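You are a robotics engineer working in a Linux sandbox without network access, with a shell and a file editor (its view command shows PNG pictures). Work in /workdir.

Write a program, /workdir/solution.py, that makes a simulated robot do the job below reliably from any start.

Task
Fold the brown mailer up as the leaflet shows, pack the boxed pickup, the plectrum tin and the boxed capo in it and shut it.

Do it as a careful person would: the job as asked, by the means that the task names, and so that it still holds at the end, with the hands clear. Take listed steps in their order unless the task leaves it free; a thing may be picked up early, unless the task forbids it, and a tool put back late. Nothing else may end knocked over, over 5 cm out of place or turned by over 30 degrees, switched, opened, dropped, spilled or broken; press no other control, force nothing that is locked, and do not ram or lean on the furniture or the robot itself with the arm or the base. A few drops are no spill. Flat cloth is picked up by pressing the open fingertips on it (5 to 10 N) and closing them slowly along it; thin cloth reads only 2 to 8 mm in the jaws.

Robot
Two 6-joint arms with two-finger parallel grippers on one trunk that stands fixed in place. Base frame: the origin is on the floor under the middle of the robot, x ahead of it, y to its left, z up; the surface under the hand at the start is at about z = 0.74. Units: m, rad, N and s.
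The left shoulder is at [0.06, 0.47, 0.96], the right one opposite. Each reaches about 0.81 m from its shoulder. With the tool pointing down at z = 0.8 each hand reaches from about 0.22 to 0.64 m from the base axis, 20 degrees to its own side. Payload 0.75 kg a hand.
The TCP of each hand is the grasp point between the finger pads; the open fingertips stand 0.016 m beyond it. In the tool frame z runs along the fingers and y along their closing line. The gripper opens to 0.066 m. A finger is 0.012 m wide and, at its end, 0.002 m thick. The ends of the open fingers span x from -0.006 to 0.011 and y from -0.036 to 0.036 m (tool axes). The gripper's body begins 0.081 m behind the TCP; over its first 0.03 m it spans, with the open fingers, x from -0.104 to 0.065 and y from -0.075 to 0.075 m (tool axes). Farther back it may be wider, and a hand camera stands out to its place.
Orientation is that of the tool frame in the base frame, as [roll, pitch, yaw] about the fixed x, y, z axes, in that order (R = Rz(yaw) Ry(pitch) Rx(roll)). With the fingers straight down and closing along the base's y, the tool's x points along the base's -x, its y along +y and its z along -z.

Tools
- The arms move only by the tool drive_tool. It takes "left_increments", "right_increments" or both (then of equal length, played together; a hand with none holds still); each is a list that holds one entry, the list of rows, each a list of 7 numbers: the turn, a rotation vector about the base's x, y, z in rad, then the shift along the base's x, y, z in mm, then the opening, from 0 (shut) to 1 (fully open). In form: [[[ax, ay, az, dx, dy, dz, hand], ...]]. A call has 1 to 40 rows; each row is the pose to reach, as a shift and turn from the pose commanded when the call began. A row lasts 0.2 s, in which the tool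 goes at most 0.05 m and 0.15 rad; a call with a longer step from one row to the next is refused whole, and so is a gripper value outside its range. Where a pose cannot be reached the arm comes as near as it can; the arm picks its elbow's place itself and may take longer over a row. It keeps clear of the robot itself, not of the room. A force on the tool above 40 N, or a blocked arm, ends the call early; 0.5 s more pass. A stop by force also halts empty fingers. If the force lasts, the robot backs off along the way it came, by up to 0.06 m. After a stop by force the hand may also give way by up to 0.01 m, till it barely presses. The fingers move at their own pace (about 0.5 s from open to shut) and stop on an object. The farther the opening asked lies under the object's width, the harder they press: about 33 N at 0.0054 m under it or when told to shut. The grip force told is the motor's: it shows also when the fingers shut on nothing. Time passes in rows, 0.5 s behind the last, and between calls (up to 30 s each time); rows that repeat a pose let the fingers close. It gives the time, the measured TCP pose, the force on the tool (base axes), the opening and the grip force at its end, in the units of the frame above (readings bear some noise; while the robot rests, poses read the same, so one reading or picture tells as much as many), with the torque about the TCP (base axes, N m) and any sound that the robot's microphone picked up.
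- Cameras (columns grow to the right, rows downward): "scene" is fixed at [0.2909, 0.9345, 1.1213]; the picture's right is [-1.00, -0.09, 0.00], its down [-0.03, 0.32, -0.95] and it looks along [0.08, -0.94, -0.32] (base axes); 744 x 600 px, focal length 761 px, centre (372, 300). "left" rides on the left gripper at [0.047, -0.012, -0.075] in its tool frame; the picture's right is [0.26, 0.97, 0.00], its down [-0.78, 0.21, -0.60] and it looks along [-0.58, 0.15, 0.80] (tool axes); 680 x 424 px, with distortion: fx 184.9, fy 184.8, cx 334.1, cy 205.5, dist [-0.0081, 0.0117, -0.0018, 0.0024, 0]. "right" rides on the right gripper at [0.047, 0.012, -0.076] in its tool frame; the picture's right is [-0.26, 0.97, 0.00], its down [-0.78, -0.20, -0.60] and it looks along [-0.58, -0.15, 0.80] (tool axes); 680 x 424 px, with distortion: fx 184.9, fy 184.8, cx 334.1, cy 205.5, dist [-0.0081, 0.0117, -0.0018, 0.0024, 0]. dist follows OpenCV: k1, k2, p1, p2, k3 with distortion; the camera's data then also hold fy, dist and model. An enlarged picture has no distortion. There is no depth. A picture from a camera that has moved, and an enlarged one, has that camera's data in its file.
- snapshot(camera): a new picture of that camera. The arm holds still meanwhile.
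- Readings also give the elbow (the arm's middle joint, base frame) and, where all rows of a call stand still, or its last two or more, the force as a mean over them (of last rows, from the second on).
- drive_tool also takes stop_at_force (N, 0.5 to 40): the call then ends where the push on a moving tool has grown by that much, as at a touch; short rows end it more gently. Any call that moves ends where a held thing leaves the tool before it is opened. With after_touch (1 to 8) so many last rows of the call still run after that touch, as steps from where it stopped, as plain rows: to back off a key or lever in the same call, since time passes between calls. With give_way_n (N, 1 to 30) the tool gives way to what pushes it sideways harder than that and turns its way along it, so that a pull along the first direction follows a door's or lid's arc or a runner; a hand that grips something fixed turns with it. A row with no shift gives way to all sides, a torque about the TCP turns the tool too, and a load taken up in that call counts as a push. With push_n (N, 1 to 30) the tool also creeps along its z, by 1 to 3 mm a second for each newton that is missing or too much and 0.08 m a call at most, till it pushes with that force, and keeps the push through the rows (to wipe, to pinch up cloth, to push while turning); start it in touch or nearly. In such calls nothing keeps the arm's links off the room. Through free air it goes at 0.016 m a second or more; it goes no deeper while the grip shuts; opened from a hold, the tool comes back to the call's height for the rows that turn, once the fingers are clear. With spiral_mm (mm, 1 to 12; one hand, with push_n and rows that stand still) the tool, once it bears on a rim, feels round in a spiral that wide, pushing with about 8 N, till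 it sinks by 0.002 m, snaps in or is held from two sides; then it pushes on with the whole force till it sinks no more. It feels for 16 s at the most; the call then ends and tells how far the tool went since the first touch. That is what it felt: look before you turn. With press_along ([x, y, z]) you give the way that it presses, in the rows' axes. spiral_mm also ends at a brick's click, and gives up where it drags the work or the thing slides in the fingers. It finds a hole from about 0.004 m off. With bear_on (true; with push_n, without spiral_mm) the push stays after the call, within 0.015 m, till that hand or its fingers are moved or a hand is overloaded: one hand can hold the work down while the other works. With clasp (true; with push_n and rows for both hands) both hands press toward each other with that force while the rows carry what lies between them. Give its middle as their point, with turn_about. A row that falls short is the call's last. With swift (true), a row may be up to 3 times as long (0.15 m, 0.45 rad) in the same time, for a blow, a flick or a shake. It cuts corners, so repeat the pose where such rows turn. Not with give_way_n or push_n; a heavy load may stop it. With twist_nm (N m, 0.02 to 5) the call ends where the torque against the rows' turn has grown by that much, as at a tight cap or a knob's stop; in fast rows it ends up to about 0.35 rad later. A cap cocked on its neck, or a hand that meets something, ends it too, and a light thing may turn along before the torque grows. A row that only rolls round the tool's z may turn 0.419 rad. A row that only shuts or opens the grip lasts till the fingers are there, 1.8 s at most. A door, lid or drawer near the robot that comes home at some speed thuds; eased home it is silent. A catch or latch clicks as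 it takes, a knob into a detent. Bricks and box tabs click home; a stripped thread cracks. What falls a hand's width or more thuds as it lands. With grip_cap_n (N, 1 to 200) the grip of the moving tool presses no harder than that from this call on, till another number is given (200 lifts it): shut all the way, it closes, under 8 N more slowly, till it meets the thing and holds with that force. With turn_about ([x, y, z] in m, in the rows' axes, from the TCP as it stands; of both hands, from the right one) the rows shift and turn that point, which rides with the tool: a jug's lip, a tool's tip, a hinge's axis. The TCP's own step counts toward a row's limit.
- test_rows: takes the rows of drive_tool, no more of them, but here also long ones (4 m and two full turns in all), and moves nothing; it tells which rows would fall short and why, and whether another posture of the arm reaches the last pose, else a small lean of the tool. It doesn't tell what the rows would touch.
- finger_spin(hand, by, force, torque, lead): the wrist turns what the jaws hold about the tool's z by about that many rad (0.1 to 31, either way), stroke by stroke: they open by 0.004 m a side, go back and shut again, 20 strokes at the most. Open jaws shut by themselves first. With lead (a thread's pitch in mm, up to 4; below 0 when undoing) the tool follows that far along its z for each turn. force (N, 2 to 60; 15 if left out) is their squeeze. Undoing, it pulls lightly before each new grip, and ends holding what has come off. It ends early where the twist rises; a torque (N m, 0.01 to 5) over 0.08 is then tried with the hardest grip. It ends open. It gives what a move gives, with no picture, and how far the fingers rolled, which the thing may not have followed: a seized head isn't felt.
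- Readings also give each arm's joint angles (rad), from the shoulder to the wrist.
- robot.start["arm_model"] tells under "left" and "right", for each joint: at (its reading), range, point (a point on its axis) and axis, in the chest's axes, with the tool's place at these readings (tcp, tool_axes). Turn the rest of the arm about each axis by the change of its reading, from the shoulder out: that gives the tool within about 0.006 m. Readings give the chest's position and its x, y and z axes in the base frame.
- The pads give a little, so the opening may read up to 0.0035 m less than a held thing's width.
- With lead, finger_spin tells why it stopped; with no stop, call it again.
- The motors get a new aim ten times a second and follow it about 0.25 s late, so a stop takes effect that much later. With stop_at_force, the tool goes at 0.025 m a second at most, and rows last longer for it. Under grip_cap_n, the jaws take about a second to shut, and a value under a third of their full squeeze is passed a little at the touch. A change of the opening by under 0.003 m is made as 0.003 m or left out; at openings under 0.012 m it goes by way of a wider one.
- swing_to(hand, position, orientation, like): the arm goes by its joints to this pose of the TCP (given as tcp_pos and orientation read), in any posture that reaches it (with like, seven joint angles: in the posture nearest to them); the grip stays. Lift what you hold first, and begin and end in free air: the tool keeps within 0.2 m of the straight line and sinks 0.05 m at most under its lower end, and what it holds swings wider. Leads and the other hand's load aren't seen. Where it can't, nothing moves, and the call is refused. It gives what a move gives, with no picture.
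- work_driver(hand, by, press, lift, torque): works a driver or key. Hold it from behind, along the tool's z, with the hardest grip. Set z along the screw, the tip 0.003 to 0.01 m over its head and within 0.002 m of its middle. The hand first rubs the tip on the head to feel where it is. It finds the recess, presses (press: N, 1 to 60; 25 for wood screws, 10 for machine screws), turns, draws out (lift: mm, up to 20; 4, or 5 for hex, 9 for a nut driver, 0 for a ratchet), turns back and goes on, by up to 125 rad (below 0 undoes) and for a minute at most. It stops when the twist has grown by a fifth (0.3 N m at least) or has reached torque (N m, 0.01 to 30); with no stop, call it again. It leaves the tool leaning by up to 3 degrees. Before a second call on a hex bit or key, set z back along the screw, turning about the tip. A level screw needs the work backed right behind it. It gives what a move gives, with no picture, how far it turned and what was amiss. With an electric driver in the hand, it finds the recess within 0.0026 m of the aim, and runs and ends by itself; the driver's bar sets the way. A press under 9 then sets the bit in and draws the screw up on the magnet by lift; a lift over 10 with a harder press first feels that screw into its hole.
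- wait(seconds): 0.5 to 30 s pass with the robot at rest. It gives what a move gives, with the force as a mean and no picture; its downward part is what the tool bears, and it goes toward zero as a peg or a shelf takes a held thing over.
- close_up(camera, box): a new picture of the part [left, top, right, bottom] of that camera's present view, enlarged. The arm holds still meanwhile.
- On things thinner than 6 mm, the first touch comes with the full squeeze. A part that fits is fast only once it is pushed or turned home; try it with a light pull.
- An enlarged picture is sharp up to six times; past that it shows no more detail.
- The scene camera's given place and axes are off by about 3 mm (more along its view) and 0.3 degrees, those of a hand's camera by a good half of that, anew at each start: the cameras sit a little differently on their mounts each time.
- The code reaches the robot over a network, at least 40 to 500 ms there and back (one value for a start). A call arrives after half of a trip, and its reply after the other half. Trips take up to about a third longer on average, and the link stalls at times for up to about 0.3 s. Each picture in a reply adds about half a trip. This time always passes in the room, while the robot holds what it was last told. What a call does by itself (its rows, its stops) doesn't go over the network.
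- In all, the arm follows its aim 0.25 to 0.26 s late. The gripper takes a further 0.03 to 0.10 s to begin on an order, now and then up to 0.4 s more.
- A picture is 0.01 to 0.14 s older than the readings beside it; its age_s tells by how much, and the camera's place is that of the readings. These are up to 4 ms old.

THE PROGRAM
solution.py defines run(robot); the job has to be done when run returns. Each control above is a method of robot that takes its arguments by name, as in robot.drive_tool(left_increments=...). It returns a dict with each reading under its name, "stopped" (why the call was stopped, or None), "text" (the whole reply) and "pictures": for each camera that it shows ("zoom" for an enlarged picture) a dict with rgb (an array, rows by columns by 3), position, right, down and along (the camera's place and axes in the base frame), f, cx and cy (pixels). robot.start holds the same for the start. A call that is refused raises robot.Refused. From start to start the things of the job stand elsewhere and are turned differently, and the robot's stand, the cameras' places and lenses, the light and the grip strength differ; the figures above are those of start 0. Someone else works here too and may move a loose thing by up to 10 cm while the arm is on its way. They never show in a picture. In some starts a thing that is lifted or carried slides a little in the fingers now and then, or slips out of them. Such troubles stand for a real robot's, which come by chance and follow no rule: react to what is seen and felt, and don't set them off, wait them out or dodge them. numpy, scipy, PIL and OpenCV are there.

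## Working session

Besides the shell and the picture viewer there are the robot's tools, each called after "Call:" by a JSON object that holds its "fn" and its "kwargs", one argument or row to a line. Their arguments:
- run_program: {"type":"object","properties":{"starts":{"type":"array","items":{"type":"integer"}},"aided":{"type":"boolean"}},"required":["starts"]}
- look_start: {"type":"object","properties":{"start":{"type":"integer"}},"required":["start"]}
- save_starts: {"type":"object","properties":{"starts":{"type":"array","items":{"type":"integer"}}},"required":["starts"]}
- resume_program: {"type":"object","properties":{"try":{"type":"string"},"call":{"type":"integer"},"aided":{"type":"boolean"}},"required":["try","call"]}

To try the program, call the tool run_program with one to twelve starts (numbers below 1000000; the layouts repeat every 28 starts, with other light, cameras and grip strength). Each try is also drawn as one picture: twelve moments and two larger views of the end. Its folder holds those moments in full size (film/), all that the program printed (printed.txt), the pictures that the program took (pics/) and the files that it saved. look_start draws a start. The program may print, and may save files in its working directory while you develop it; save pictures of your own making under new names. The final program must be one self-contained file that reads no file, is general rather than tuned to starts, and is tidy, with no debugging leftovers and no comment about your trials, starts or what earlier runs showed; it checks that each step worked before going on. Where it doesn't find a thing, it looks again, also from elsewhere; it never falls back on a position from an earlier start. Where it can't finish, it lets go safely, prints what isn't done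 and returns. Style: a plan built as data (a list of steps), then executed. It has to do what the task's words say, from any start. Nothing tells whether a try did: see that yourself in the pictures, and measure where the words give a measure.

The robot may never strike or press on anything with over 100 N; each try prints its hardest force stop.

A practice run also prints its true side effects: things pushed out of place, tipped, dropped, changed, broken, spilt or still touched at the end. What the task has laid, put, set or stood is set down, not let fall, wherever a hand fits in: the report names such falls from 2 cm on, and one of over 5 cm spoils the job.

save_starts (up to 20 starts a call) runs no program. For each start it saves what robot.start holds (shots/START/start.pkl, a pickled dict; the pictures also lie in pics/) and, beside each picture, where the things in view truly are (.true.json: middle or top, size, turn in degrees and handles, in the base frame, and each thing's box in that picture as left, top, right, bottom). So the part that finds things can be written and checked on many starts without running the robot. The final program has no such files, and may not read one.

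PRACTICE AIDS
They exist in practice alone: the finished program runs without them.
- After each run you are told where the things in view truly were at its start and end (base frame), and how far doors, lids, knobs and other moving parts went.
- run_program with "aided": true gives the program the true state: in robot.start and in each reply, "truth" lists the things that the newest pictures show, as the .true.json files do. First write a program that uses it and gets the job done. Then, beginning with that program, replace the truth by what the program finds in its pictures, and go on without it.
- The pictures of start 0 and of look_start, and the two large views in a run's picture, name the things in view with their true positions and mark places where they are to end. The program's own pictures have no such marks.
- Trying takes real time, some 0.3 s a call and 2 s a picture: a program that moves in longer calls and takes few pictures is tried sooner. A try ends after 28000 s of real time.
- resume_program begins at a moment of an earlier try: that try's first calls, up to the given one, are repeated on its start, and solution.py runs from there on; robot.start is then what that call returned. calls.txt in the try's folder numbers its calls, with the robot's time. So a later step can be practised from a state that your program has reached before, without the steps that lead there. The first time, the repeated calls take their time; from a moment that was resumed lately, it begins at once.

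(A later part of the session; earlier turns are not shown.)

```bash
cd /workdir; cat dev/hook.py; cat dev/x_full.py dev/x_walls.py dev/x_box.py; cat dev/build.sh dev/dry.sh dev/p.sh dev/mont.py
```

```text
import pickle, os, time, traceback
np.set_printoptions(precision=1, suppress=True, linewidth=200)
SHORT = {"front wall": "front", "back wall": "back", "lid": "lid", "tuck flap": "tuck"}
for _s in SIDES:
    SHORT.update({_s + " inner wall": _s + " inner", _s + " wall top": _s + " top", _s + " outer wall": _s + " outer",
                  _s + " front ear": _s + " front ear", _s + " back ear": _s + " back ear", _s + " lid wing": _s + " wing"})
def abbr(k): return ''.join(w[0] for w in k.split()).upper() if ' ' in k else k
def mstr(m): return ' '.join('%s=%.0f' % (abbr(k), v) for k, v in m.items() if abs(v) >= 1.5)
class Proxy:
    def __init__(s, robot, n=0):
        s.r = robot; s.n = n; s.start = robot.start; s.Refused = robot.Refused; s.true = {}; s.items = {}; s.fresh = set(); s.t = 0; s.note(robot.start)
    def note(s, r):
        s.t = r.get('time_s', s.t)
        for t in r.get('truth') or []:
            n = t['name']
            if n == 'brown mailer':
                s.true.update(x=t['centre'][0] * 1000, y=t['centre'][1] * 1000, yaw=(t['yaw'] + 270) % 360 - 180, z=t['centre'][2] * 1000 - 741, tilt=t['tilt']); s.fresh |= {'x', 'y', 'yaw', 'z', 'tilt'}
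            elif 'now' in t:
                k = SHORT.get(n[13:], n); s.true[k] = t['now']; s.fresh.add(k)
            else: s.items[n] = t
    def __getattr__(s, k):
        f = getattr(s.r, k)
        def g(**kw):
            s.n += 1; r = f(**kw); s.fresh = set(); s.note(r)
            if r.get('stopped'): print('  STOP', s.n, r['stopped'])
            if r.get('heard'): print('  HEARD', s.n, r['heard'])
            return r
        return g
def cp(job, label):
    d = dict(arms={n: {k: (tuple(v) if k == 'way' else v) for k, v in a.__dict__.items()} for n, a in job.arms.items()},
             mailer=job.mailer and dict(job.mailer), things={k: tuple(v) for k, v in job.things.items()}, true=job.robot.true, items=job.robot.items, pics=job.pics0,
             extra={k: v for k, v in job.__dict__.items() if k not in ('robot', 'rig', 'arms', 'cameras', 'mailer', 'things', 'pics0')})
    pickle.dump(d, open('cp_%d.pkl' % job.robot.n, 'wb')); print('== CP', job.robot.n, label, 't=%.0f' % job.robot.t)
def begin(robot):
    if not RESUME:
        job = Job(Proxy(robot)); job.pics0 = {k: v for k, v in robot.start.items() if k != 'truth'}; return job
    d = pickle.load(open('/workdir/runs/%s/cp_%d.pkl' % RESUME, 'rb'))
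    p = Proxy(robot, RESUME[1]); p.start = d['pics']; p.true = d['true']; p.items = d['items']; job = Job(p); job.pics0 = d['pics']
    for n, a in job.arms.items(): a.__dict__.update({k: v for k, v in d['arms'][n].items() if k != 'limits'}); a.way = Way(*a.way)
    job.mailer = d['mailer'] and Mailer(d['mailer']); job.things = {k: Block(*v) for k, v in d['things'].items()}; job.__dict__.update(d['extra'])
    return job
def zoom(job, tag='', uvw=(0, 0, 50), size=420, adopt=False):
    p = job.pics0['pictures']['scene']; d = job.mailer.point(*uvw) / 1000 - p['position']; z = d @ p['along']
    x = p['f'] * (d @ p['right']) / z + p['cx']; y = p['f'] * (d @ p['down']) / z + p['cy']; h = min(size / 2000 * p['f'] / z, 299)
    x = np.clip(x, h * 1.24, 744 - h * 1.24); y = np.clip(y, h, 600 - h)
    job.robot.close_up(camera='scene', box=[int(x - h * 1.24), int(y - h), int(x + h * 1.24), int(y + h)])
    print(' ', job.robot.n, tag, 'T:', mstr({k: v for k, v in job.robot.true.items() if k in job.robot.fresh}))
    if adopt: adopt_truth(job)
def adopt_truth(job):
    job.mailer = job.mailer.but({k: v for k, v in job.robot.true.items() if k in job.mailer and k not in PLACE and k in job.robot.fresh})
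def tips(job, name):
    a = job.arms[name]; p, r = a.tip(); M = job.mailer
    print('   ', name, 'tip', M.local(p), 'aim', M.local(a.way.pos), 'gap %.1f' % a.gap, 'F', np.array(job.rig.reply[name + '_contact_force']) @ M.rot)
def run(robot):
    job = begin(robot)
    try: experiment(job)
    except Exception: print(traceback.format_exc()[-900:])
    if HIDE: print(' ' * 1800)
HIDE = False
def W(job, uvw, az, lean, closing=None, gap=0., force=(0, 0, 0), finger=0):
    M = job.mailer; R = M.rot @ attitude(az, lean, az if closing is None else closing)
    low = -np.sign(R[2, 1]) if finger else 0
    return Way(M.point(*uvw) - R[:, 1] * low * finger * gap / 2, R, gap, M.rot @ vec(*force))
def goto(job, name, way):
    q = job.arms[name].solve(way)
    if q is None: raise Failed('unreach %s' % job.mailer.local(way.pos))
    job.travel(name, q, way.gap); job.rig.trim(name)
def ftip(job, name):
    a = job.arms[name]; p, r = a.tip(); M = job.mailer; low = -np.sign(r[2, 1])
    print('   ', name, 'finger', M.local(p + r[:, 1] * low * a.gap / 2), 'err', (p - a.way.pos) @ M.rot, 'gap %.1f' % a.gap, 'F', np.array(job.rig.reply[name + '_contact_force']) @ M.rot)
def hz(job, name, tag='', box=(200, 90, 470, 260)):
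    job.robot.snapshot(camera=name)
    print(' ', job.robot.n, tag, 'T:', mstr({k: v for k, v in job.robot.true.items() if k in job.robot.fresh}))
def sync(job):
    "adopt truth incl. place, keeping the calibration's own offset"
    t = job.robot.true
    if not hasattr(job, 'gauge'): job.gauge = {k: job.mailer[k] - t[k] for k in PLACE}
    adopt_truth(job); job.mailer = job.mailer.but({k: t[k] + job.gauge[k] for k in PLACE})
def watch(job, name, moments, speed=50, cam=None, every=1):
    for i in range(0, len(moments), every):
        carry_on(job, name, moments[i:i + every], speed)
        a = job.arms[name]; print('    err', (a.tip()[0] - a.way.pos) @ job.mailer.rot, 'gap %.0f' % a.gap, end='')
        if cam == 'scene': zoom(job, '%d' % (i + every - 1))
        else:
            job.robot.snapshot(camera=cam or name); print(' ', job.robot.n, i + every - 1, 'T:', mstr({k: v for k, v in job.robot.true.items() if k in job.robot.fresh}))
def explain(job, name, stroke, bent=1, rolls=(0,1)):
    arm, other = job.arms[name], job.arms[OTHER[name]]
    for roll in [(np.eye(3), HALF_ROLL)[i] for i in rolls]:
        print(' roll')
        for way, mailer in stroke:
            q = arm.solve(way._replace(rot=way.rot @ roll), bent)
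            if q is None: print('   unreach', mailer.local(way.pos)); continue
            sp = balls(arm, q, way.gap); a = from_blocks(sp, stack(FURNITURE[1:] + list(job.things.values()))); b = from_blocks(sp, stack(FURNITURE[:1] + panel_blocks(mailer)))
            print('  ', mailer.local(way.pos).round(), np.round(q, 2).tolist(), 'around %.0f #%d card %.0f #%d' % (a.min(), a.argmin(), b[18:].min(), b[18:].argmin() + 18), 'other %.0f' % from_balls(sp, balls(other, other.goal, other.way.gap)).min())
def offline(run, call):
    global RESUME
    RESUME = (run, call)
    class R: start = {}; Refused = Exception
    return begin(R)
def desc(job, c):
    w, m = c.stroke[min(2, len(c.stroke) - 1)]; z = -w.rot[:, 2] @ m.rot; y = w.rot[:, 1] @ m.rot; x = w.rot[:, 0] @ m.rot
    return '%s %.0f at %s lean %.0f az %.0f close %.0f cam %s q345 %s' % (c.name, c.score, m.local(w.pos).round(), np.degrees(np.arccos(z[2])), np.degrees(np.arctan2(z[1], z[0])), np.degrees(np.arctan2(y[1], y[0])), x.round(1), c.start[3:].round(1))
def T(job,*keys): return ' '.join('%s=%.1f'%(abbr(k),job.robot.true[k]) for k in keys)
def go(job, name, strokes, speed=50, upto=None, every=None, cam='scene'):
    c=best_choice(job,name,strokes); get_ready(job,c)
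    if every: watch(job,name,c.stroke[1:upto],speed,cam,every)
    else: carry_on(job,name,c.stroke[1:upto],speed)
    return c.stroke[upto:]
def things(job):
    for k,n in (('order board','board'),('boxed pickup','pickup'),('plectrum tin','tin'),('boxed capo','capo')):
        t=job.robot.items.get(k)
        if t: job.things[n]=Block(rot_z(np.radians(t['yaw'])),np.array(t['centre'])*1000,np.array(t['size'])*500)
def sc(job,name,st,others=None): return ' '.join('%.0f%s'%(x.score,'+-'[int(x.start[4]<0)]) for x in choices(job,name,[st],others,ample=30,enough=99)) or '.'
DRY = False
def dry():
    "run the experiment without physics"
    global DRY, zoom, sync, cp, hz, watch
    DRY = True; job = offline(*RESUME); t = [0]
    def play(stations, rest=1, **o):
        t[0] += .2 * (max(len(job.arms[n].commands(p)) for n, p in stations.items()) + rest) + .8
        for n in stations: job.arms[n].joints = job.arms[n].goal
    def swing(n, q): a = job.arms[n]; a.joints = a.goal = q; a.way = Way(*a.tip(q), a.way.gap); a.sent = a.chain(q)[:2]
    job.rig.play = play; job.rig.swing = swing; job.robot.wait = job.robot.snapshot = lambda **k: None
    zoom = sync = hz = lambda *a, **k: None
    cp = lambda job, label: print('== %s t=%.0f %s' % (label, t[0], mstr(job.mailer)))
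    watch = lambda job, name, moments, speed=50, *a: carry_on(job, name, moments, speed)
    c0 = time.time()
    try: experiment(job)
    except Exception: print(traceback.format_exc()[-700:])
    print('cpu %.0f s, robot %.0f s' % (time.time() - c0, t[0])); return job
_best = best_choice
def best_choice(job, name, strokes, **w):
    c = _best(job, name, strokes, **w); print(' ', desc(job, c)); return c
_route = Room.route
def _r(self, start, goal, *a):
    r = _route(self, start, goal, *a)
    if DRY and len(r) > 1: print('     via', self.arm.name, [q.round(1).tolist() for q in r[:-1]])
    return r
Room.route = _r
_hold = best_hold
def best_hold(job, *a):
    c = _hold(job, *a); print(' H', desc(job, c)); return c
def look(job,name,target,dist,az,lean,box=None,size=60):
    "aim the hand camera at a point"
    best=None; room=job.room(name); cam=job.cameras[name]
    for k in range(4000):
        rot=job.mailer.rot@attitude(job.random.uniform(0,360),job.random.uniform(0,60),job.random.uniform(0,360))
        d=job.mailer.rot@-attitude(az,lean,0 if abs(sind(az))>.5 else 90)[:,2]; eye=target+d*dist
        q=job.arms[name].solve(Way(eye+rot@(TIP-cam.mount[0]),rot))
        if q is None or q[4]<.3: continue
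        v=cam.imagined(q); px=v.project(target[None])[0]; sc_=np.linalg.norm(px-(334,110))
        if (target-eye)@v.pose()[1][:,2]>0 and (best is None or sc_<best[0]) and room.clearance(q,JAWS)>8: best=(sc_,q,px)
    job.travel(name,best[1],rest=3); x,y=best[2]
    if not DRY: job.robot.close_up(camera=name,box=[int(x-size*1.6),int(max(y-size,0)),int(x+size*1.6),int(y+size)]); print(job.robot.n,mstr(job.robot.true))
    print(best[0])
RESUME = ('055_start2',75)
def front_ears(m,side):
    s=SIDES[side]
    return [ear_in(m,'front',side,135,(az,az),lean,40,10) for lean in (12,25) for az in (90,135,180,45)]
def flaps(m,side): return [flap_roll(m,side,u,t,sp) for u,t in ((-5,5),(-10,10)) for sp in (0,180,-180)]
def hold_wall(job,name,*tasks):
    s=SIDES[name]
    c=best_hold(job,name,[wall_top(job.mailer,name,v*s,sl,8) for v in (30,50,65) for sl in (25,35,45,15)],tasks)
    get_ready(job,c); carry_on(job,name,c.stroke[1:3],40)
    release(job,OTHER[name]); job.park(OTHER[name]); carry_on(job,name,c.stroke[3:])
def shift(job,name,d,force):
    w=job.arms[name].way; job.rig.follow(name,[w._replace(pos=w.pos+d,force=force)],40)
def do_flap(job,side):
    h=OTHER[side]
    c=best_choice(job,side,flaps(job.mailer,side)); get_ready(job,c); carry_on(job,side,c.stroke[1:2])
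    shift(job,h,0*UP,0*UP); shift(job,h,52*UP,0*UP)
    job.rig.follow(side,[c.stroke[2].way])
    shift(job,h,-52*UP,0*UP); shift(job,h,0*UP,-8*UP); cp(job,'under')
    carry_on(job,side,c.stroke[3:13],40); zoom(job,'over'); carry_on(job,side,c.stroke[13:17],25,rest=2); zoom(job,'squeezed'); carry_on(job,side,c.stroke[17:18])
    seat_tabs(job,side,c.stroke[19].way); zoom(job,'done'); job.park(side)
def experiment(job):
    a=job.arms['right']
    st=min(choices(job,'right',[wing_over(job.mailer,'right',20,150,(400,100,0))],enough=99),key=lambda c:np.abs(c.stroke[2].way.rot-a.way.rot).sum()).stroke
    carry_on(job,'right',st[3:10])
    c=best_choice(job,'left',[wall_press(job.mailer,161,l,az,cl) for l in (15,30) for az in (90,135) for cl in (0,90)]); get_ready(job,c)
    carry_on(job,'left',c.stroke[1:2],40); zoom(job,'contact'); carry_on(job,'right',st[10:11]); carry_on(job,'left',c.stroke[2:3],30); zoom(job,'deep')
    job.robot.wait(seconds=30); zoom(job,'held'); carry_on(job,'left',c.stroke[3:4],30); carry_on(job,'right',st[11:12]); carry_on(job,'left',c.stroke[4:]); job.park('left')
    carry_on(job,'right',st[12:]); job.park('right'); zoom(job,'free'); sync(job); cp(job,'back wall')
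    job.mailer=job.mailer.but({'left back ear':-25,'right back ear':-25})
    for side in SIDES:
        s=SIDES[side]
        ears=[ear_in(job.mailer,'back',side,135,az,lean,h,6) for lean,h in ((50,12),(56,18)) for az in ((100,120),(85,120),(115,125),(115,135),(100,135))]
        take_hold(job,OTHER[side],[(-25,-20*s),(-25,-50*s)],15,ears)
        rest=go(job,side,ears,50,upto=10); job.robot.wait(seconds=30); carry_on(job,side,rest); job.park(side); let_go(job,OTHER[side]); job.park(OTHER[side]); zoom(job,'ear'); sync(job); cp(job,'ear')
    lifts=[ear_lift(job.mailer,'front','left',l) for l in (0,10,-10)]
    raises=lambda m:[ear_raise(m,'front','left',sl,65,(45,b)) for sl in (20,30,10) for b in (35,25)]
    take_hold(job,'right',[(-45,0),(-45,-30),(-45,20)],15,lifts,raises(lifts[0][-1].mailer))
    rest=go(job,'left',lifts,40,upto=4)
    carry_on(job,'left',rest[:1],40); carry_on(job,'left',rest[1:6],25); carry_on(job,'left',rest[6:],40); zoom(job,'ear'); sync(job)
    if job.mailer['left front ear']<12: return
    go(job,'left',raises(job.mailer),40); zoom(job,'raised')
    let_go(job,'right')
    up=job.mailer.but({'front':90,'left front ear':20})
    hold_wall(job,'right',front_ears(up,'left')); job.mailer=up; zoom(job,'held'); cp(job,'front held')
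    for side in SIDES:
        rest=go(job,side,front_ears(job.mailer,side),50,upto=10); job.robot.wait(seconds=30); carry_on(job,side,rest); zoom(job,'ear')
        if side=='left': hold_wall(job,'left',front_ears(job.mailer,'right'),flaps(job.mailer,'right')); zoom(job,'swapped')
        cp(job,'front ear')
    do_flap(job,'right'); cp(job,'flap')
    hold_wall(job,'right',flaps(job.mailer,'left')); do_flap(job,'left'); release(job,'right'); job.park('right'); zoom(job,'box'); cp(job,'box')
RESUME = ('044_start2',54)
def experiment(job):
    lifts=[ear_lift(job.mailer,'back','left',l) for l in (0,10,-10)]
    raises=lambda m:[ear_raise(m,'back','left',sl,80,(45,b)) for sl in (25,32,18) for b in (20,30)]
    take_hold(job,'right',[(40,0),(40,-30),(25,-30)],15,lifts,raises(lifts[0][-1].mailer))
    rest=go(job,'left',lifts,40,upto=4)
    carry_on(job,'left',rest[:1],40); carry_on(job,'left',rest[1:6],25); carry_on(job,'left',rest[6:],40); zoom(job,'ear'); sync(job)
    if job.mailer['left back ear']<12: return
    go(job,'left',raises(job.mailer),40); zoom(job,'raised')
    let_go(job,'right')
    rest=go(job,'right',[wing_over(job.mailer,'right',sl,155,(400,100,a)) for a in (0,6) for sl in (20,30,10)],40,upto=3); zoom(job,'wing')
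    release(job,'left'); job.park('left'); cp(job,'wing')
    watch(job,'right',rest[:8],50,'scene',2); job.robot.wait(seconds=30); zoom(job,'held')
    carry_on(job,'right',rest[8:13]); zoom(job,'back'); carry_on(job,'right',rest[13:]); zoom(job,'free'); job.park('right'); sync(job); cp(job,'back wall')
    for side in SIDES:
        s=SIDES[side]
        ears=[ear_in(job.mailer,'back',side,135,az,lean,h,6) for lean,h in ((50,12),(56,18)) for az in ((100,120),(85,120),(115,125),(115,135),(100,135))]
        take_hold(job,OTHER[side],[(-25,-20*s),(-25,-50*s)],15,ears)
        rest=go(job,side,ears,50,upto=10); job.robot.wait(seconds=30); carry_on(job,side,rest); zoom(job,'ear'); job.park(side); let_go(job,OTHER[side]); job.park(OTHER[side]); sync(job); cp(job,'ear')
    lifts=[ear_lift(job.mailer,'front','left',l) for l in (0,10,-10)]
    raises=lambda m:[ear_raise(m,'front','left',sl,65,(45,b)) for sl in (20,30,10) for b in (35,25)]
    take_hold(job,'right',[(-45,0),(-45,-30),(-45,20)],15,lifts,raises(lifts[0][-1].mailer))
    rest=go(job,'left',lifts,40,upto=4)
    carry_on(job,'left',rest[:1],40); carry_on(job,'left',rest[1:6],25); carry_on(job,'left',rest[6:],40); zoom(job,'ear'); sync(job)
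    if job.mailer['left front ear']<12: return
    go(job,'left',raises(job.mailer),40); zoom(job,'raised'); cp(job,'front raised')
    let_go(job,'right')
    rest=go(job,'right',[wall_top(job.mailer,'right',v,sl,8) for v in (-30,-50) for sl in (25,35,15)],40,upto=3); zoom(job,'top')
    release(job,'left'); job.park('left'); carry_on(job,'right',rest); zoom(job,'upright'); cp(job,'front held')
RESUME = ('055_start2',87)
def front_ears(m,side):
    s=SIDES[side]
    return [ear_in(m,'front',side,135,(az,az),lean,40,10) for lean in (12,25) for az in (90,135,180,45)]
def flaps(m,side): return [flap_roll(m,side,u,t) for u,t in ((-5,5),(-5,12),(-15,5),(-15,12))]
def hold_wall(job,name,*tasks):
    s=SIDES[name]
    c=best_hold(job,name,[wall_top(job.mailer,name,v*s,sl,8) for v in (30,50,65) for sl in (25,35,45,15)],tasks)
    get_ready(job,c); carry_on(job,name,c.stroke[1:3],40)
    release(job,OTHER[name]); job.park(OTHER[name]); carry_on(job,name,c.stroke[3:])
def shift(job,name,d,force):
    w=job.arms[name].way; job.rig.follow(name,[w._replace(pos=w.pos+d,force=force)],40)
def do_flap(job,side):
    h=OTHER[side]
    c=best_choice(job,side,flaps(job.mailer,side)); get_ready(job,c); carry_on(job,side,c.stroke[1:2])
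    shift(job,h,0*UP,0*UP); shift(job,h,52*UP,0*UP); zoom(job,'lifted')
    job.rig.follow(side,[c.stroke[2].way]); zoom(job,'under')
    shift(job,h,-52*UP,0*UP); shift(job,h,0*UP,-8*UP); zoom(job,'lowered'); cp(job,'under')
    watch(job,side,c.stroke[3:15],40,'scene',2); carry_on(job,side,c.stroke[15:]); zoom(job,'done'); job.park(side)
def experiment(job):
    for side in SIDES:
        s=SIDES[side]
        ears=[ear_in(job.mailer,'back',side,135,az,lean,h,6) for lean,h in ((50,12),(56,18)) for az in ((100,120),(85,120),(115,125),(115,135),(100,135))]
        take_hold(job,OTHER[side],[(-25,-20*s),(-25,-50*s)],15,ears)
        rest=go(job,side,ears,50,upto=10); job.robot.wait(seconds=30); carry_on(job,side,rest); job.park(side); let_go(job,OTHER[side]); job.park(OTHER[side]); zoom(job,'ear'); sync(job); cp(job,'ear')
    lifts=[ear_lift(job.mailer,'front','left',l) for l in (0,10,-10)]
    raises=lambda m:[ear_raise(m,'front','left',sl,65,(45,b)) for sl in (20,30,10) for b in (35,25)]
    take_hold(job,'right',[(-45,0),(-45,-30),(-45,20)],15,lifts,raises(lifts[0][-1].mailer))
    rest=go(job,'left',lifts,40,upto=4)
    carry_on(job,'left',rest[:1],40); carry_on(job,'left',rest[1:6],25); carry_on(job,'left',rest[6:],40); zoom(job,'ear'); sync(job)
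    if job.mailer['left front ear']<12: return
    go(job,'left',raises(job.mailer),40); zoom(job,'raised')
    let_go(job,'right')
    up=job.mailer.but({'front':90,'left front ear':20})
    hold_wall(job,'right',front_ears(up,'left')); job.mailer=up; zoom(job,'held'); cp(job,'front held')
    for side in SIDES:
        rest=go(job,side,front_ears(job.mailer,side),50,upto=10); zoom(job,'peak'); job.robot.wait(seconds=30); carry_on(job,side,rest); zoom(job,'ear')
        if side=='left': hold_wall(job,'left',front_ears(job.mailer,'right'),flaps(job.mailer,'right')); zoom(job,'swapped')
        cp(job,'front ear')
    do_flap(job,'right'); cp(job,'flap')
    hold_wall(job,'right',flaps(job.mailer,'left')); do_flap(job,'left'); release(job,'right'); job.park('right'); zoom(job,'box'); cp(job,'box')
#!/bin/sh
# build.sh [experiment files...] : concatenate src + extras into solution.py
cd /workdir
python3 - "$@" <<'P'
import sys,glob
parts=[open(f).read().rstrip('\n') for f in sorted(glob.glob('src/*.py'))+sys.argv[1:]]
s='\n\n\n'.join(p.lstrip('\n') for p in parts)+'\n'
open('solution.py','w').write(s); open('dev/sol.py','w').write(s)
compile(s,'solution.py','exec')
P
#!/bin/sh
cd /workdir; sh dev/build.sh dev/hook.py dev/x.py && cd dev && python3 -c "import sol; sol.dry()"
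#!/bin/sh
# last run's printed
cd /workdir/runs; for d in $(ls -d $(ls | tail -1 | cut -c1-3)_*); do echo "#### $d"; grep -v '^ *$' $d/printed.txt | cut -c1-${1:-200}; done
import cv2,sys,numpy as np,glob
# mont.py out cols width gain files...
out,cols,w,gain=sys.argv[1],int(sys.argv[2]),int(sys.argv[3]),float(sys.argv[4])
ims=[]
for f in sys.argv[5:]:
    im=cv2.imread(f); im=(255*(im/255.)**(1/gain)).astype(np.uint8)
    im=cv2.resize(im,(w,int(im.shape[0]*w/im.shape[1])),interpolation=cv2.INTER_AREA)
    cv2.putText(im,f.split('/')[-1][:-4],(4,16),0,.55,(0,255,255),2); ims.append(im)
H=max(i.shape[0] for i in ims); ims=[np.pad(i,((0,H-i.shape[0]),(0,0),(0,0))) for i in ims]
while len(ims)%cols: ims.append(ims[0]*0)
cv2.imwrite(out,np.vstack([np.hstack(ims[i:i+cols]) for i in range(0,len(ims),cols)]))
```

```bash
cd /workdir; cat src/c_vision.py; ls runs/070_start2 runs/070_start2/pics runs/070_start2/film
```

```text
# ------------------------------------------------------------------ seeing the mailer

# What the open fingers hide in the left hand's picture; the right one's is its mirror image.
FINGER_OUTLINES = (
    [(-20, 105), (80, 130), (281, 131), (277, 170), (172, 350), (136, 371), (95, 430), (-20, 430)],
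    [(396, 163), (546, 232), (700, 252), (700, 430), (458, 430), (419, 366), (381, 190)])


def chart_blank():
    """A map of the flat blank in millimetres, and samples along all its edges and creases."""
    chart, samples = np.full((480, 520), -1, np.int16), []
    for index, panel in enumerate(PANELS.values()):
        cv2.fillPoly(chart, [np.int32((panel.outline + CHART_ORIGIN)[:, ::-1].round())], index)
        for a, b in zip(panel.outline, np.roll(panel.outline, -1, axis=0)):
            count, along = int(np.linalg.norm(b - a) / 4), unit(b - a)
            samples += [(index, *(a + (b - a) * (k + 0.5) / count), 0, along[1], -along[0], 0)
                        for k in range(count)]
    samples = np.array(samples)
    return chart, samples[:, 0].astype(int), samples[:, 1:4], samples[:, 4:]


CHART_ORIGIN = vec(150, 260)
CHART, EDGE_PANELS, EDGE_POINTS, EDGE_OUTWARD = chart_blank()


def dots(a, b):
    return np.sum(a * b, axis=-1)


def units(v):
    return v / (np.linalg.norm(v, axis=-1, keepdims=True) + 1e-9)


def carry(frames, panels, points):
    return np.einsum("nij,nj->ni", frames[0][panels], points) + frames[1][panels]


def cast(frames, eye, rays):
    """For each ray, the first panel that it meets (or -1), and after how many of its lengths."""
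    origins = np.einsum("pji,pj->pi", frames[0], eye - frames[1])[:, None]
    rays = rays @ frames[0]
    reach = -origins[..., 2] / np.where(np.abs(rays[..., 2]) < 1e-9, 1e-9, rays[..., 2])
    cells = origins[..., :2] + reach[..., None] * rays[..., :2] + CHART_ORIGIN + 0.5
    cells = np.clip(cells, 0, np.array(CHART.shape) - 1).astype(int)
    hit = (CHART[cells[..., 0], cells[..., 1]] == np.arange(len(NAMES))[:, None]) & (reach > 0)
    reach = np.where(hit, reach, np.inf)
    return np.where(hit.any(axis=0), reach.argmin(axis=0), -1), reach.min(axis=0)


class View:
    """A picture from a hand's camera."""

    def __init__(self, picture, arm):
        self.arm, self.joints = arm, arm.joints
        pos, rot = arm.chain(arm.joints)[:2]
        axes = np.stack([picture[key] for key in ("right", "down", "along")], axis=1)
        self.mount = ((np.array(picture["position"]) * 1000 - pos) @ rot, rot.T @ axes)
        self.focus = vec(picture["f"], picture["fy"])
        self.centre = vec(picture["cx"], picture["cy"]) - 0.5
        self.lens = picture["dist"]
        self.rgb = cv2.GaussianBlur(picture["rgb"].astype(np.float32), (0, 0), 0.8)
        self.light = self.rgb.sum(axis=2) + 10
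        self.tint = (self.rgb[..., 0] - self.rgb[..., 2]) / self.light
        free = np.pad(np.ones((self.light.shape[0] - 4, self.light.shape[1] - 4), np.float32), 2)
        for outline in map(np.array, FINGER_OUTLINES):
            if arm.name == "right":
                outline[:, 0] = 668 - outline[:, 0]
            cv2.fillPoly(free, [np.int32(outline)], 0)
        self.free, self.usable = free, free * (self.light > 85)

    def imagined(self, q):
        """The same camera with the arm in another posture."""
        view = copy.copy(self)
        view.joints, view.usable = q, self.free
        return view

    def pose(self):
        pos, rot = self.arm.chain(self.joints + self.arm.offset)[:2]
        return pos + rot @ (self.mount[0] + self.arm.camera_shift), rot @ self.mount[1]

    def project(self, points):
        eye, axes = self.pose()
        local = (points - eye) @ axes
        flat = np.clip(local[..., :2] / np.maximum(local[..., 2:], 1e-3), -3, 3)
        x, y, r2 = flat[..., 0], flat[..., 1], dots(flat, flat)
        k1, k2, p1, p2, k3 = self.lens
        gain = 1 + r2 * (k1 + r2 * (k2 + r2 * k3)) + 2 * (p1 * y + p2 * x)
        return (flat * gain[..., None] + r2[..., None] * vec(p2, p1)) * self.focus + self.centre

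    def sample(self, image, pixels):
        """Values of one of this view's images at an array (rows, columns, 2) of pixels."""
        return cv2.remap(image, pixels.astype(np.float32), None, cv2.INTER_LINEAR)

    def edges(self, mailer):
        """Edges of the mailer that this view should show, and which of them are its outline."""
        frames, eye = mailer.frames(), self.pose()[0]
        sight = carry(frames, EDGE_PANELS, EDGE_POINTS) - eye
        seen = self.sample(self.usable, self.project(eye + sight)[None])[0] > 0.99
        seen[0] |= not seen.any()
        panels, points, sight = EDGE_PANELS[seen], EDGE_POINTS[seen], sight[seen]
        normal = frames[0][panels, :, 2]
        outward = np.einsum("nij,nj->ni", frames[0][panels], EDGE_OUTWARD[seen])
        along = np.cross(normal, outward)
        across = units(np.cross(along, sight))
        across *= np.sign(dots(across, outward))[:, None]
        facing = -np.sign(dots(sight, normal))
        points[:, 2] = facing * CARD / 2 * (facing * dots(normal, across) > 0)
        distance = np.linalg.norm(sight, axis=1)
        (own, reach), (near, _), (far, far_reach) = (
            cast(frames, eye, sight + across * (distance * pixels / self.focus[0])[:, None])
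            for pixels in (-1.5, 2.5, 6))
        shown = (own == panels) | ((own < 0) & (np.abs(dots(units(sight), normal)) < 0.3))
        outline = (near < 0) & (far < 0)
        contrast = (far >= 0) & (near >= 0) & (
            (np.abs(dots(frames[0][far, :, 2], normal)) < 0.85) | ((far_reach - 1) * distance > 25))
        keep = shown & (outline | contrast)
        pixels = self.project(eye + sight[keep])
        tangent = units(self.project(eye + (sight + along)[keep]) - pixels)
        normals = tangent[:, ::-1] * vec(1, -1)
        normals *= np.sign(dots(self.project(eye + (sight + across)[keep]) - pixels, normals))[:, None]
        return panels[keep], points[keep], normals, outline[keep]

    def matches(self, mailer, radius):
        """For each such edge, the strongest one in the picture within radius pixels of it."""
        panels, points, normals, outline = self.edges(mailer)
        if not len(panels):
            return Matches(panels, points, normals, normals, np.zeros(0), np.zeros(0), outline)
        pixels = self.project(carry(mailer.frames(), panels, points))
        steps = np.arange(-radius - 1.5, radius + 1.6, 0.5)
        lines = pixels[:, None] + normals[:, None] * steps[:, None]
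        tint, light, usable = (self.sample(image, lines)
                               for image in (self.tint, self.light, self.usable))
        strength = np.where(outline[:, None], (tint[:, :-6] - tint[:, 6:]) / 0.05,
                            np.abs(np.log((light[:, :-6] + 1) / (light[:, 6:] + 1))) / 0.1)
        strength *= (usable[:, :-6] > 0.99) & (usable[:, 6:] > 0.99) & (tint[:, :-6] > 0.12)
        best = (np.sqrt(np.maximum(strength, 0)) * (1 - 0.3 * (steps[3:-3] / radius) ** 2)).argmax(1)
        miss = steps[3:-3][best]
        found = (strength[np.arange(len(best)), best] > 1) & (np.abs(miss) < radius)
        return Matches(panels, points, normals, pixels + normals * miss[:, None], miss,
                       found * np.where(outline, 1.0, 0.6), outline)


OFFSET_SPREAD = [0.02, 0.015, 0.02, 0.05, 0.03, 0.03]
Matches = namedtuple("Matches", "panels points normals targets miss weights outline")


def fit(views, mailer, spreads, radii=(14, 10, 7, 5, 3, 3), arms=()):
    """Move the named values of the mailer, and the arms' calibration, till its edges fit."""
    def apply(x):
        for arm, offset in zip(arms, x[len(spreads):].reshape(-1, 6)):
            arm.offset = offset
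        return mailer.but(dict(zip(spreads, x)))

    def misses(x):
        frames = apply(x).frames()
        return np.concatenate([dots(view.project(carry(frames, m.panels, m.points)) - m.targets,
                                    m.normals) for view, m in zip(views, matches)])

    expected = np.concatenate([[mailer[key] for key in spreads], np.zeros(6 * len(arms))])
    scale = np.concatenate([list(spreads.values())] + [OFFSET_SPREAD] * len(arms))
    x = np.concatenate([expected[:len(spreads)]] + [arm.offset for arm in arms])
    for radius in radii:
        matches = [view.matches(apply(x), radius) for view in views]
        trust = np.concatenate([m.weights for m in matches])
        miss = misses(x)
        slopes = np.stack([(misses(x + step) - miss) * 1e3 for step in np.diag(scale) / 1e3], axis=1)
        width, step = max(radius / 5, 0.7), np.zeros(len(x))
        for _ in range(8):
            weights = trust / (width ** 2 + (miss + slopes @ step) ** 2) / 8
            step = -np.linalg.solve(slopes.T * weights @ slopes + np.eye(len(x)),
                                    slopes.T @ (weights * miss) + (x - expected) / scale)
        x = x + step * scale
    return apply(x)


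def agreement(views, mailer, names=NAMES, within=2.0):
    """How many outline samples of some panels lie on an edge, and how many are in view."""
    good = total = 0
    for view in views:
        m = view.matches(mailer, 4)
        chosen = m.outline & np.isin(m.panels, [NAMES.index(name) for name in names])
        good += np.sum(chosen & (m.weights > 0) & (np.abs(m.miss) <= within))
        total += np.sum(chosen)
    return good, total


TABLE_GRID = np.stack(np.meshgrid(np.arange(-100, 900, 4.0), np.arange(-400, 760, 4.0), [TABLE],
                                  indexing="ij"), axis=-1)[:, :, 0]


def find_blank(views):
    """The place of the flat blank on the table, roughly, and the share of it that was seen."""
    on_table = (TABLE_GRID[..., 0] > 185) & (TABLE_GRID[..., 0] < 700)
    evidence = np.zeros(on_table.shape, np.float32)
    for view in views:
        pixels = view.project(TABLE_GRID)
        tint = view.sample(view.tint, pixels)
        usable = on_table & (view.sample(view.usable, pixels) > 0.99)
        plain = tint[usable & (tint > 0) & (tint < 0.32)]
        if len(plain) > 200:
            split = cv2.threshold(np.uint8(plain * 750), 0, 1, cv2.THRESH_OTSU)[0] / 750
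            evidence += usable * np.clip((tint - np.clip(split, 0.1, 0.21)) / 0.04, -1, 1)
    evidence, best = np.clip(evidence, -1, 1), (0.0, None)
    cells = np.stack(np.mgrid[-85:86, -85:86], axis=-1) * 4.0
    for yaw in range(-180, 180, 4):
        local = cells @ rot_z(np.radians(yaw))[:2, :2] + CHART_ORIGIN
        shape = cv2.remap(np.float32(CHART >= 0), np.float32(local[..., ::-1]), None,
                          cv2.INTER_NEAREST)
        pattern = 2 * shape - cv2.dilate(shape, np.ones((15, 15), np.uint8))
        scores = cv2.filter2D(evidence, -1, pattern, borderType=cv2.BORDER_CONSTANT) / shape.sum()
        cell = np.unravel_index(scores.argmax(), scores.shape)
        if scores[cell] > best[0]:
            best = (scores[cell], flat_mailer(*TABLE_GRID[cell][:2], float(yaw)))
    return best


def camera_shift(views):
    """How far a camera sits from its nominal place on the hand, told by the fingertips in view."""
    view = views[-1]
    light = np.percentile([other.light for other in views], 75, axis=0).astype(np.float32)
    pos, rot = view.arm.chain(view.joints + view.arm.offset)[:2]
    corners = np.array([(12.2, 37.5, 2), (8.8, 33, 16), (-1.2, 33, 16), (-4, 33, 2)])
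    points, ahead, inside = [], [], []
    for mirror in (vec(1, 1, 1), vec(1, -1, 1)):
        for a, b in zip(corners * mirror, corners[1:] * mirror):
            for t in np.linspace(0.2, 0.8, 8):
                points.append(a + t * (b - a))
                ahead.append(points[-1] + unit(b - a))
                inside.append(vec(4, 35, 2) * mirror)

    def project(local, shift):
        return view.project(pos + (local + shift) @ rot.T)

    shift = np.zeros(3)
    for radius in (12, 8, 4, 3, 3):
        pixels = project(np.array(points), shift)
        normals = units(project(np.array(ahead), shift) - pixels)[:, ::-1] * vec(1, -1)
        normals *= np.sign(dots(pixels - project(np.array(inside), shift), normals))[:, None]
        steps = np.linspace(-radius, radius, 61)
        profile = view.sample(light, pixels[:, None] + normals[:, None] * steps[:, None])
        dark, bright = profile.min(axis=1, keepdims=True), profile.max(axis=1, keepdims=True)
        level = np.clip((profile - dark) / (bright - dark + 1) * 2 - 0.5, 0, 1)
        miss = radius * (1 - 2 * level.mean(axis=1))
        weights = (bright[:, 0] > 1.6 * dark[:, 0]) * 1.0
        slopes = np.stack([dots(project(np.array(points), shift + step) - pixels, normals)
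                           for step in np.eye(3)], axis=1)
        shift = shift + np.linalg.solve(slopes.T * weights @ slopes + np.eye(3) * 0.3,
                                        slopes.T @ (weights * miss))
    return view.arm.camera_shift - shift
runs/070_start2:
calls.txt
cp_293.pkl
cp_304.pkl
cp_307.pkl
cp_326.pkl
cp_342.pkl
film
film.png
pics
printed.txt
solution.py

runs/070_start2/film:
00_741s.png
01_785s.png
02_785s.png
03_828s.png
04_874s.png
05_874s.png
06_925s.png
07_925s.png
08_976s.png
09_1027s.png
10_1027s.png
11_1031s.png

runs/070_start2/pics:
344_zoom.json
344_zoom.png
348_zoom.json
348_zoom.png
350_right.json
350_right.png
360_zoom.json
360_zoom.png
362_left.json
362_left.png
366_zoom.json
366_zoom.png
373_right.json
373_right.png
374_zoom.json
374_zoom.png
376_right.json
376_right.png
377_zoom.json
377_zoom.png
379_right.json
379_right.png
380_zoom.json
380_zoom.png
382_right.json
382_right.png
383_zoom.json
383_zoom.png
386_zoom.json
386_zoom.png
390_zoom.json
390_zoom.png
392_zoom.json
392_zoom.png
397_zoom.json
397_zoom.png
400_zoom.json
400_zoom.png
403_zoom.json
403_zoom.png
405_zoom.json
405_zoom.png
```

```bash
cd /workdir; sh dev/p.sh | head -60; cd runs/070_start2/pics; python3 /workdir/dev/mont.py /workdir/dev/m.png 3 520 1.3 366_zoom.png 374_zoom.png 377_zoom.png 380_zoom.png 383_zoom.png 386_zoom.png
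```

```text
#### 070_start2
  right 4 at [  59. -119.  140.] lean 35 az -94 close 179 cam [ 0.  -0.8 -0.6] q345 [ 0.7  0.9 -1.5]
  290 peak T: x=372 y=-42 RT=78 front=89 RI=101 lid=-6 RW=99 LO=90 LBE=90 LT=94 LI=86 tuck=55
  292  T: x=372 y=-42 back=89 RT=78 front=89 RW=50 LO=90 LBE=90 LT=94 LFE=90 LI=86 tuck=55
== CP 293 wing t=916
 H right 4 at [-10. -95.  42.] lean 25 az 180 close -90 cam [ 0.9 -0.   0.4] q345 [-0.6  0.7 -1.7]
  left 4 at [ 64. 119. 140.] lean 35 az 89 close 0 cam [-0.   0.8 -0.6] q345 [-0.7  0.9  1.3]
  301 peak T: x=372 y=-44 RO=90 RT=78 front=89 RI=102 lid=-4 RW=49 LBE=90 LT=93 LI=86 LW=99 tuck=55
  303  T: x=373 y=-44 back=89 RO=90 RBE=90 RT=78 front=89 RFE=90 RI=102 RW=49 LT=93 LW=50 tuck=55
== CP 304 wing t=956
  307 wings T: x=373 y=-44
== CP 307 ready t=966
  right 15 at [  28. -105.  153.] lean 55 az -75 close 15 cam [-0.1  0.6  0.8] q345 [1.1 1.2 1. ]
  left 15 at [ 28. 105. 153.] lean 55 az 75 close 165 cam [-0.1 -0.6  0.8] q345 [-1.2  1.1 -1.1]
  313  T: x=373 y=-44 RO=90 RBE=90 RT=78 RI=102 lid=-2 RW=102 LO=90 LT=93 LI=86 LW=106 tuck=55
  314  T: x=373 y=-44 RO=90 RBE=90 RT=78 RI=102 lid=-2 RW=102 LO=90 LT=93 LI=86 LW=106 tuck=55
  316  T: x=374 y=-43 RO=90 RBE=90 RT=78 RFE=90 RI=102 RW=80 LO=90 LT=93 LFE=90 LI=86 LW=85
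  317  T: x=374 y=-43 RO=90 RBE=90 RT=78 RFE=90 RI=102 RW=79 LO=90 LT=93 LFE=90 LI=86 LW=85
  319  T: x=375 y=-43 RO=90 RT=78 RFE=90 RI=102 RW=54 LO=90 LBE=90 LT=93 LFE=90 LI=86 LW=56
  320  T: x=375 y=-43 RO=90 RT=78 RFE=90 RI=102 RW=54 LO=90 LBE=90 LT=93 LFE=90 LI=86 LW=56
  322  T: x=375 y=-43 RO=90 RT=78 RFE=90 RI=102 RW=54 LO=90 LBE=90 LT=93 LFE=90 LI=86 LW=56
  323  T: x=375 y=-43 RO=90 RT=78 RFE=90 RI=102 RW=54 LO=90 LBE=90 LT=93 LFE=90 LI=86 LW=56
  326 wings in T: x=380 y=-43
== CP 326 half t=997
  right 14 at [-61. -20. 130.] lean 40 az -150 close 120 cam [-0.7 -0.4 -0.6] q345 [-0.8  0.6  1.3]
    err [ 2.9 -1.3 -0.5] gap 0  330 1 T: x=380 y=-43 RO=90 RBE=90 RT=78 front=89 RFE=90 RI=102 RW=54 LT=93 LFE=90 tuck=55
    err [ 15.  -10.9  -0.6] gap 0  332 3 T: x=380 y=-43 back=90 RO=90 RBE=90 RT=78 front=89 RFE=90 RI=102 RW=54 LT=93 tuck=55
  left 13 at [ -1.  35. 119.] lean 35 az 90 close 180 cam [-0.  -0.8  0.6] q345 [-0.7  0.8 -2. ]
  337 in T: x=389 y=-70 yaw=-10 RT=78 front=90 RFE=90 RI=102 LO=90 LBE=90 LT=93 LFE=90 LI=86 LW=56
  340 left alone T: x=389 y=-70 yaw=-11 back=90 RT=78 front=90 lid=2 LO=90 LBE=90 LT=93 LFE=90 LI=86 LW=54 tuck=54
  342 pressed T: x=393 y=-72 yaw=-13 z=4 tilt=3 back=89 RT=78 front=90 lid=12 LO=90 LBE=90 LT=93 LFE=90 LI=86 LW=62 tuck=54
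== CP 342 pressed t=1028
  344 free T: x=393 y=-72 yaw=-13 back=90 RT=78 front=90 lid=2 LO=90 LBE=90 LT=93 LFE=90 LI=86 LW=56 tuck=54
```

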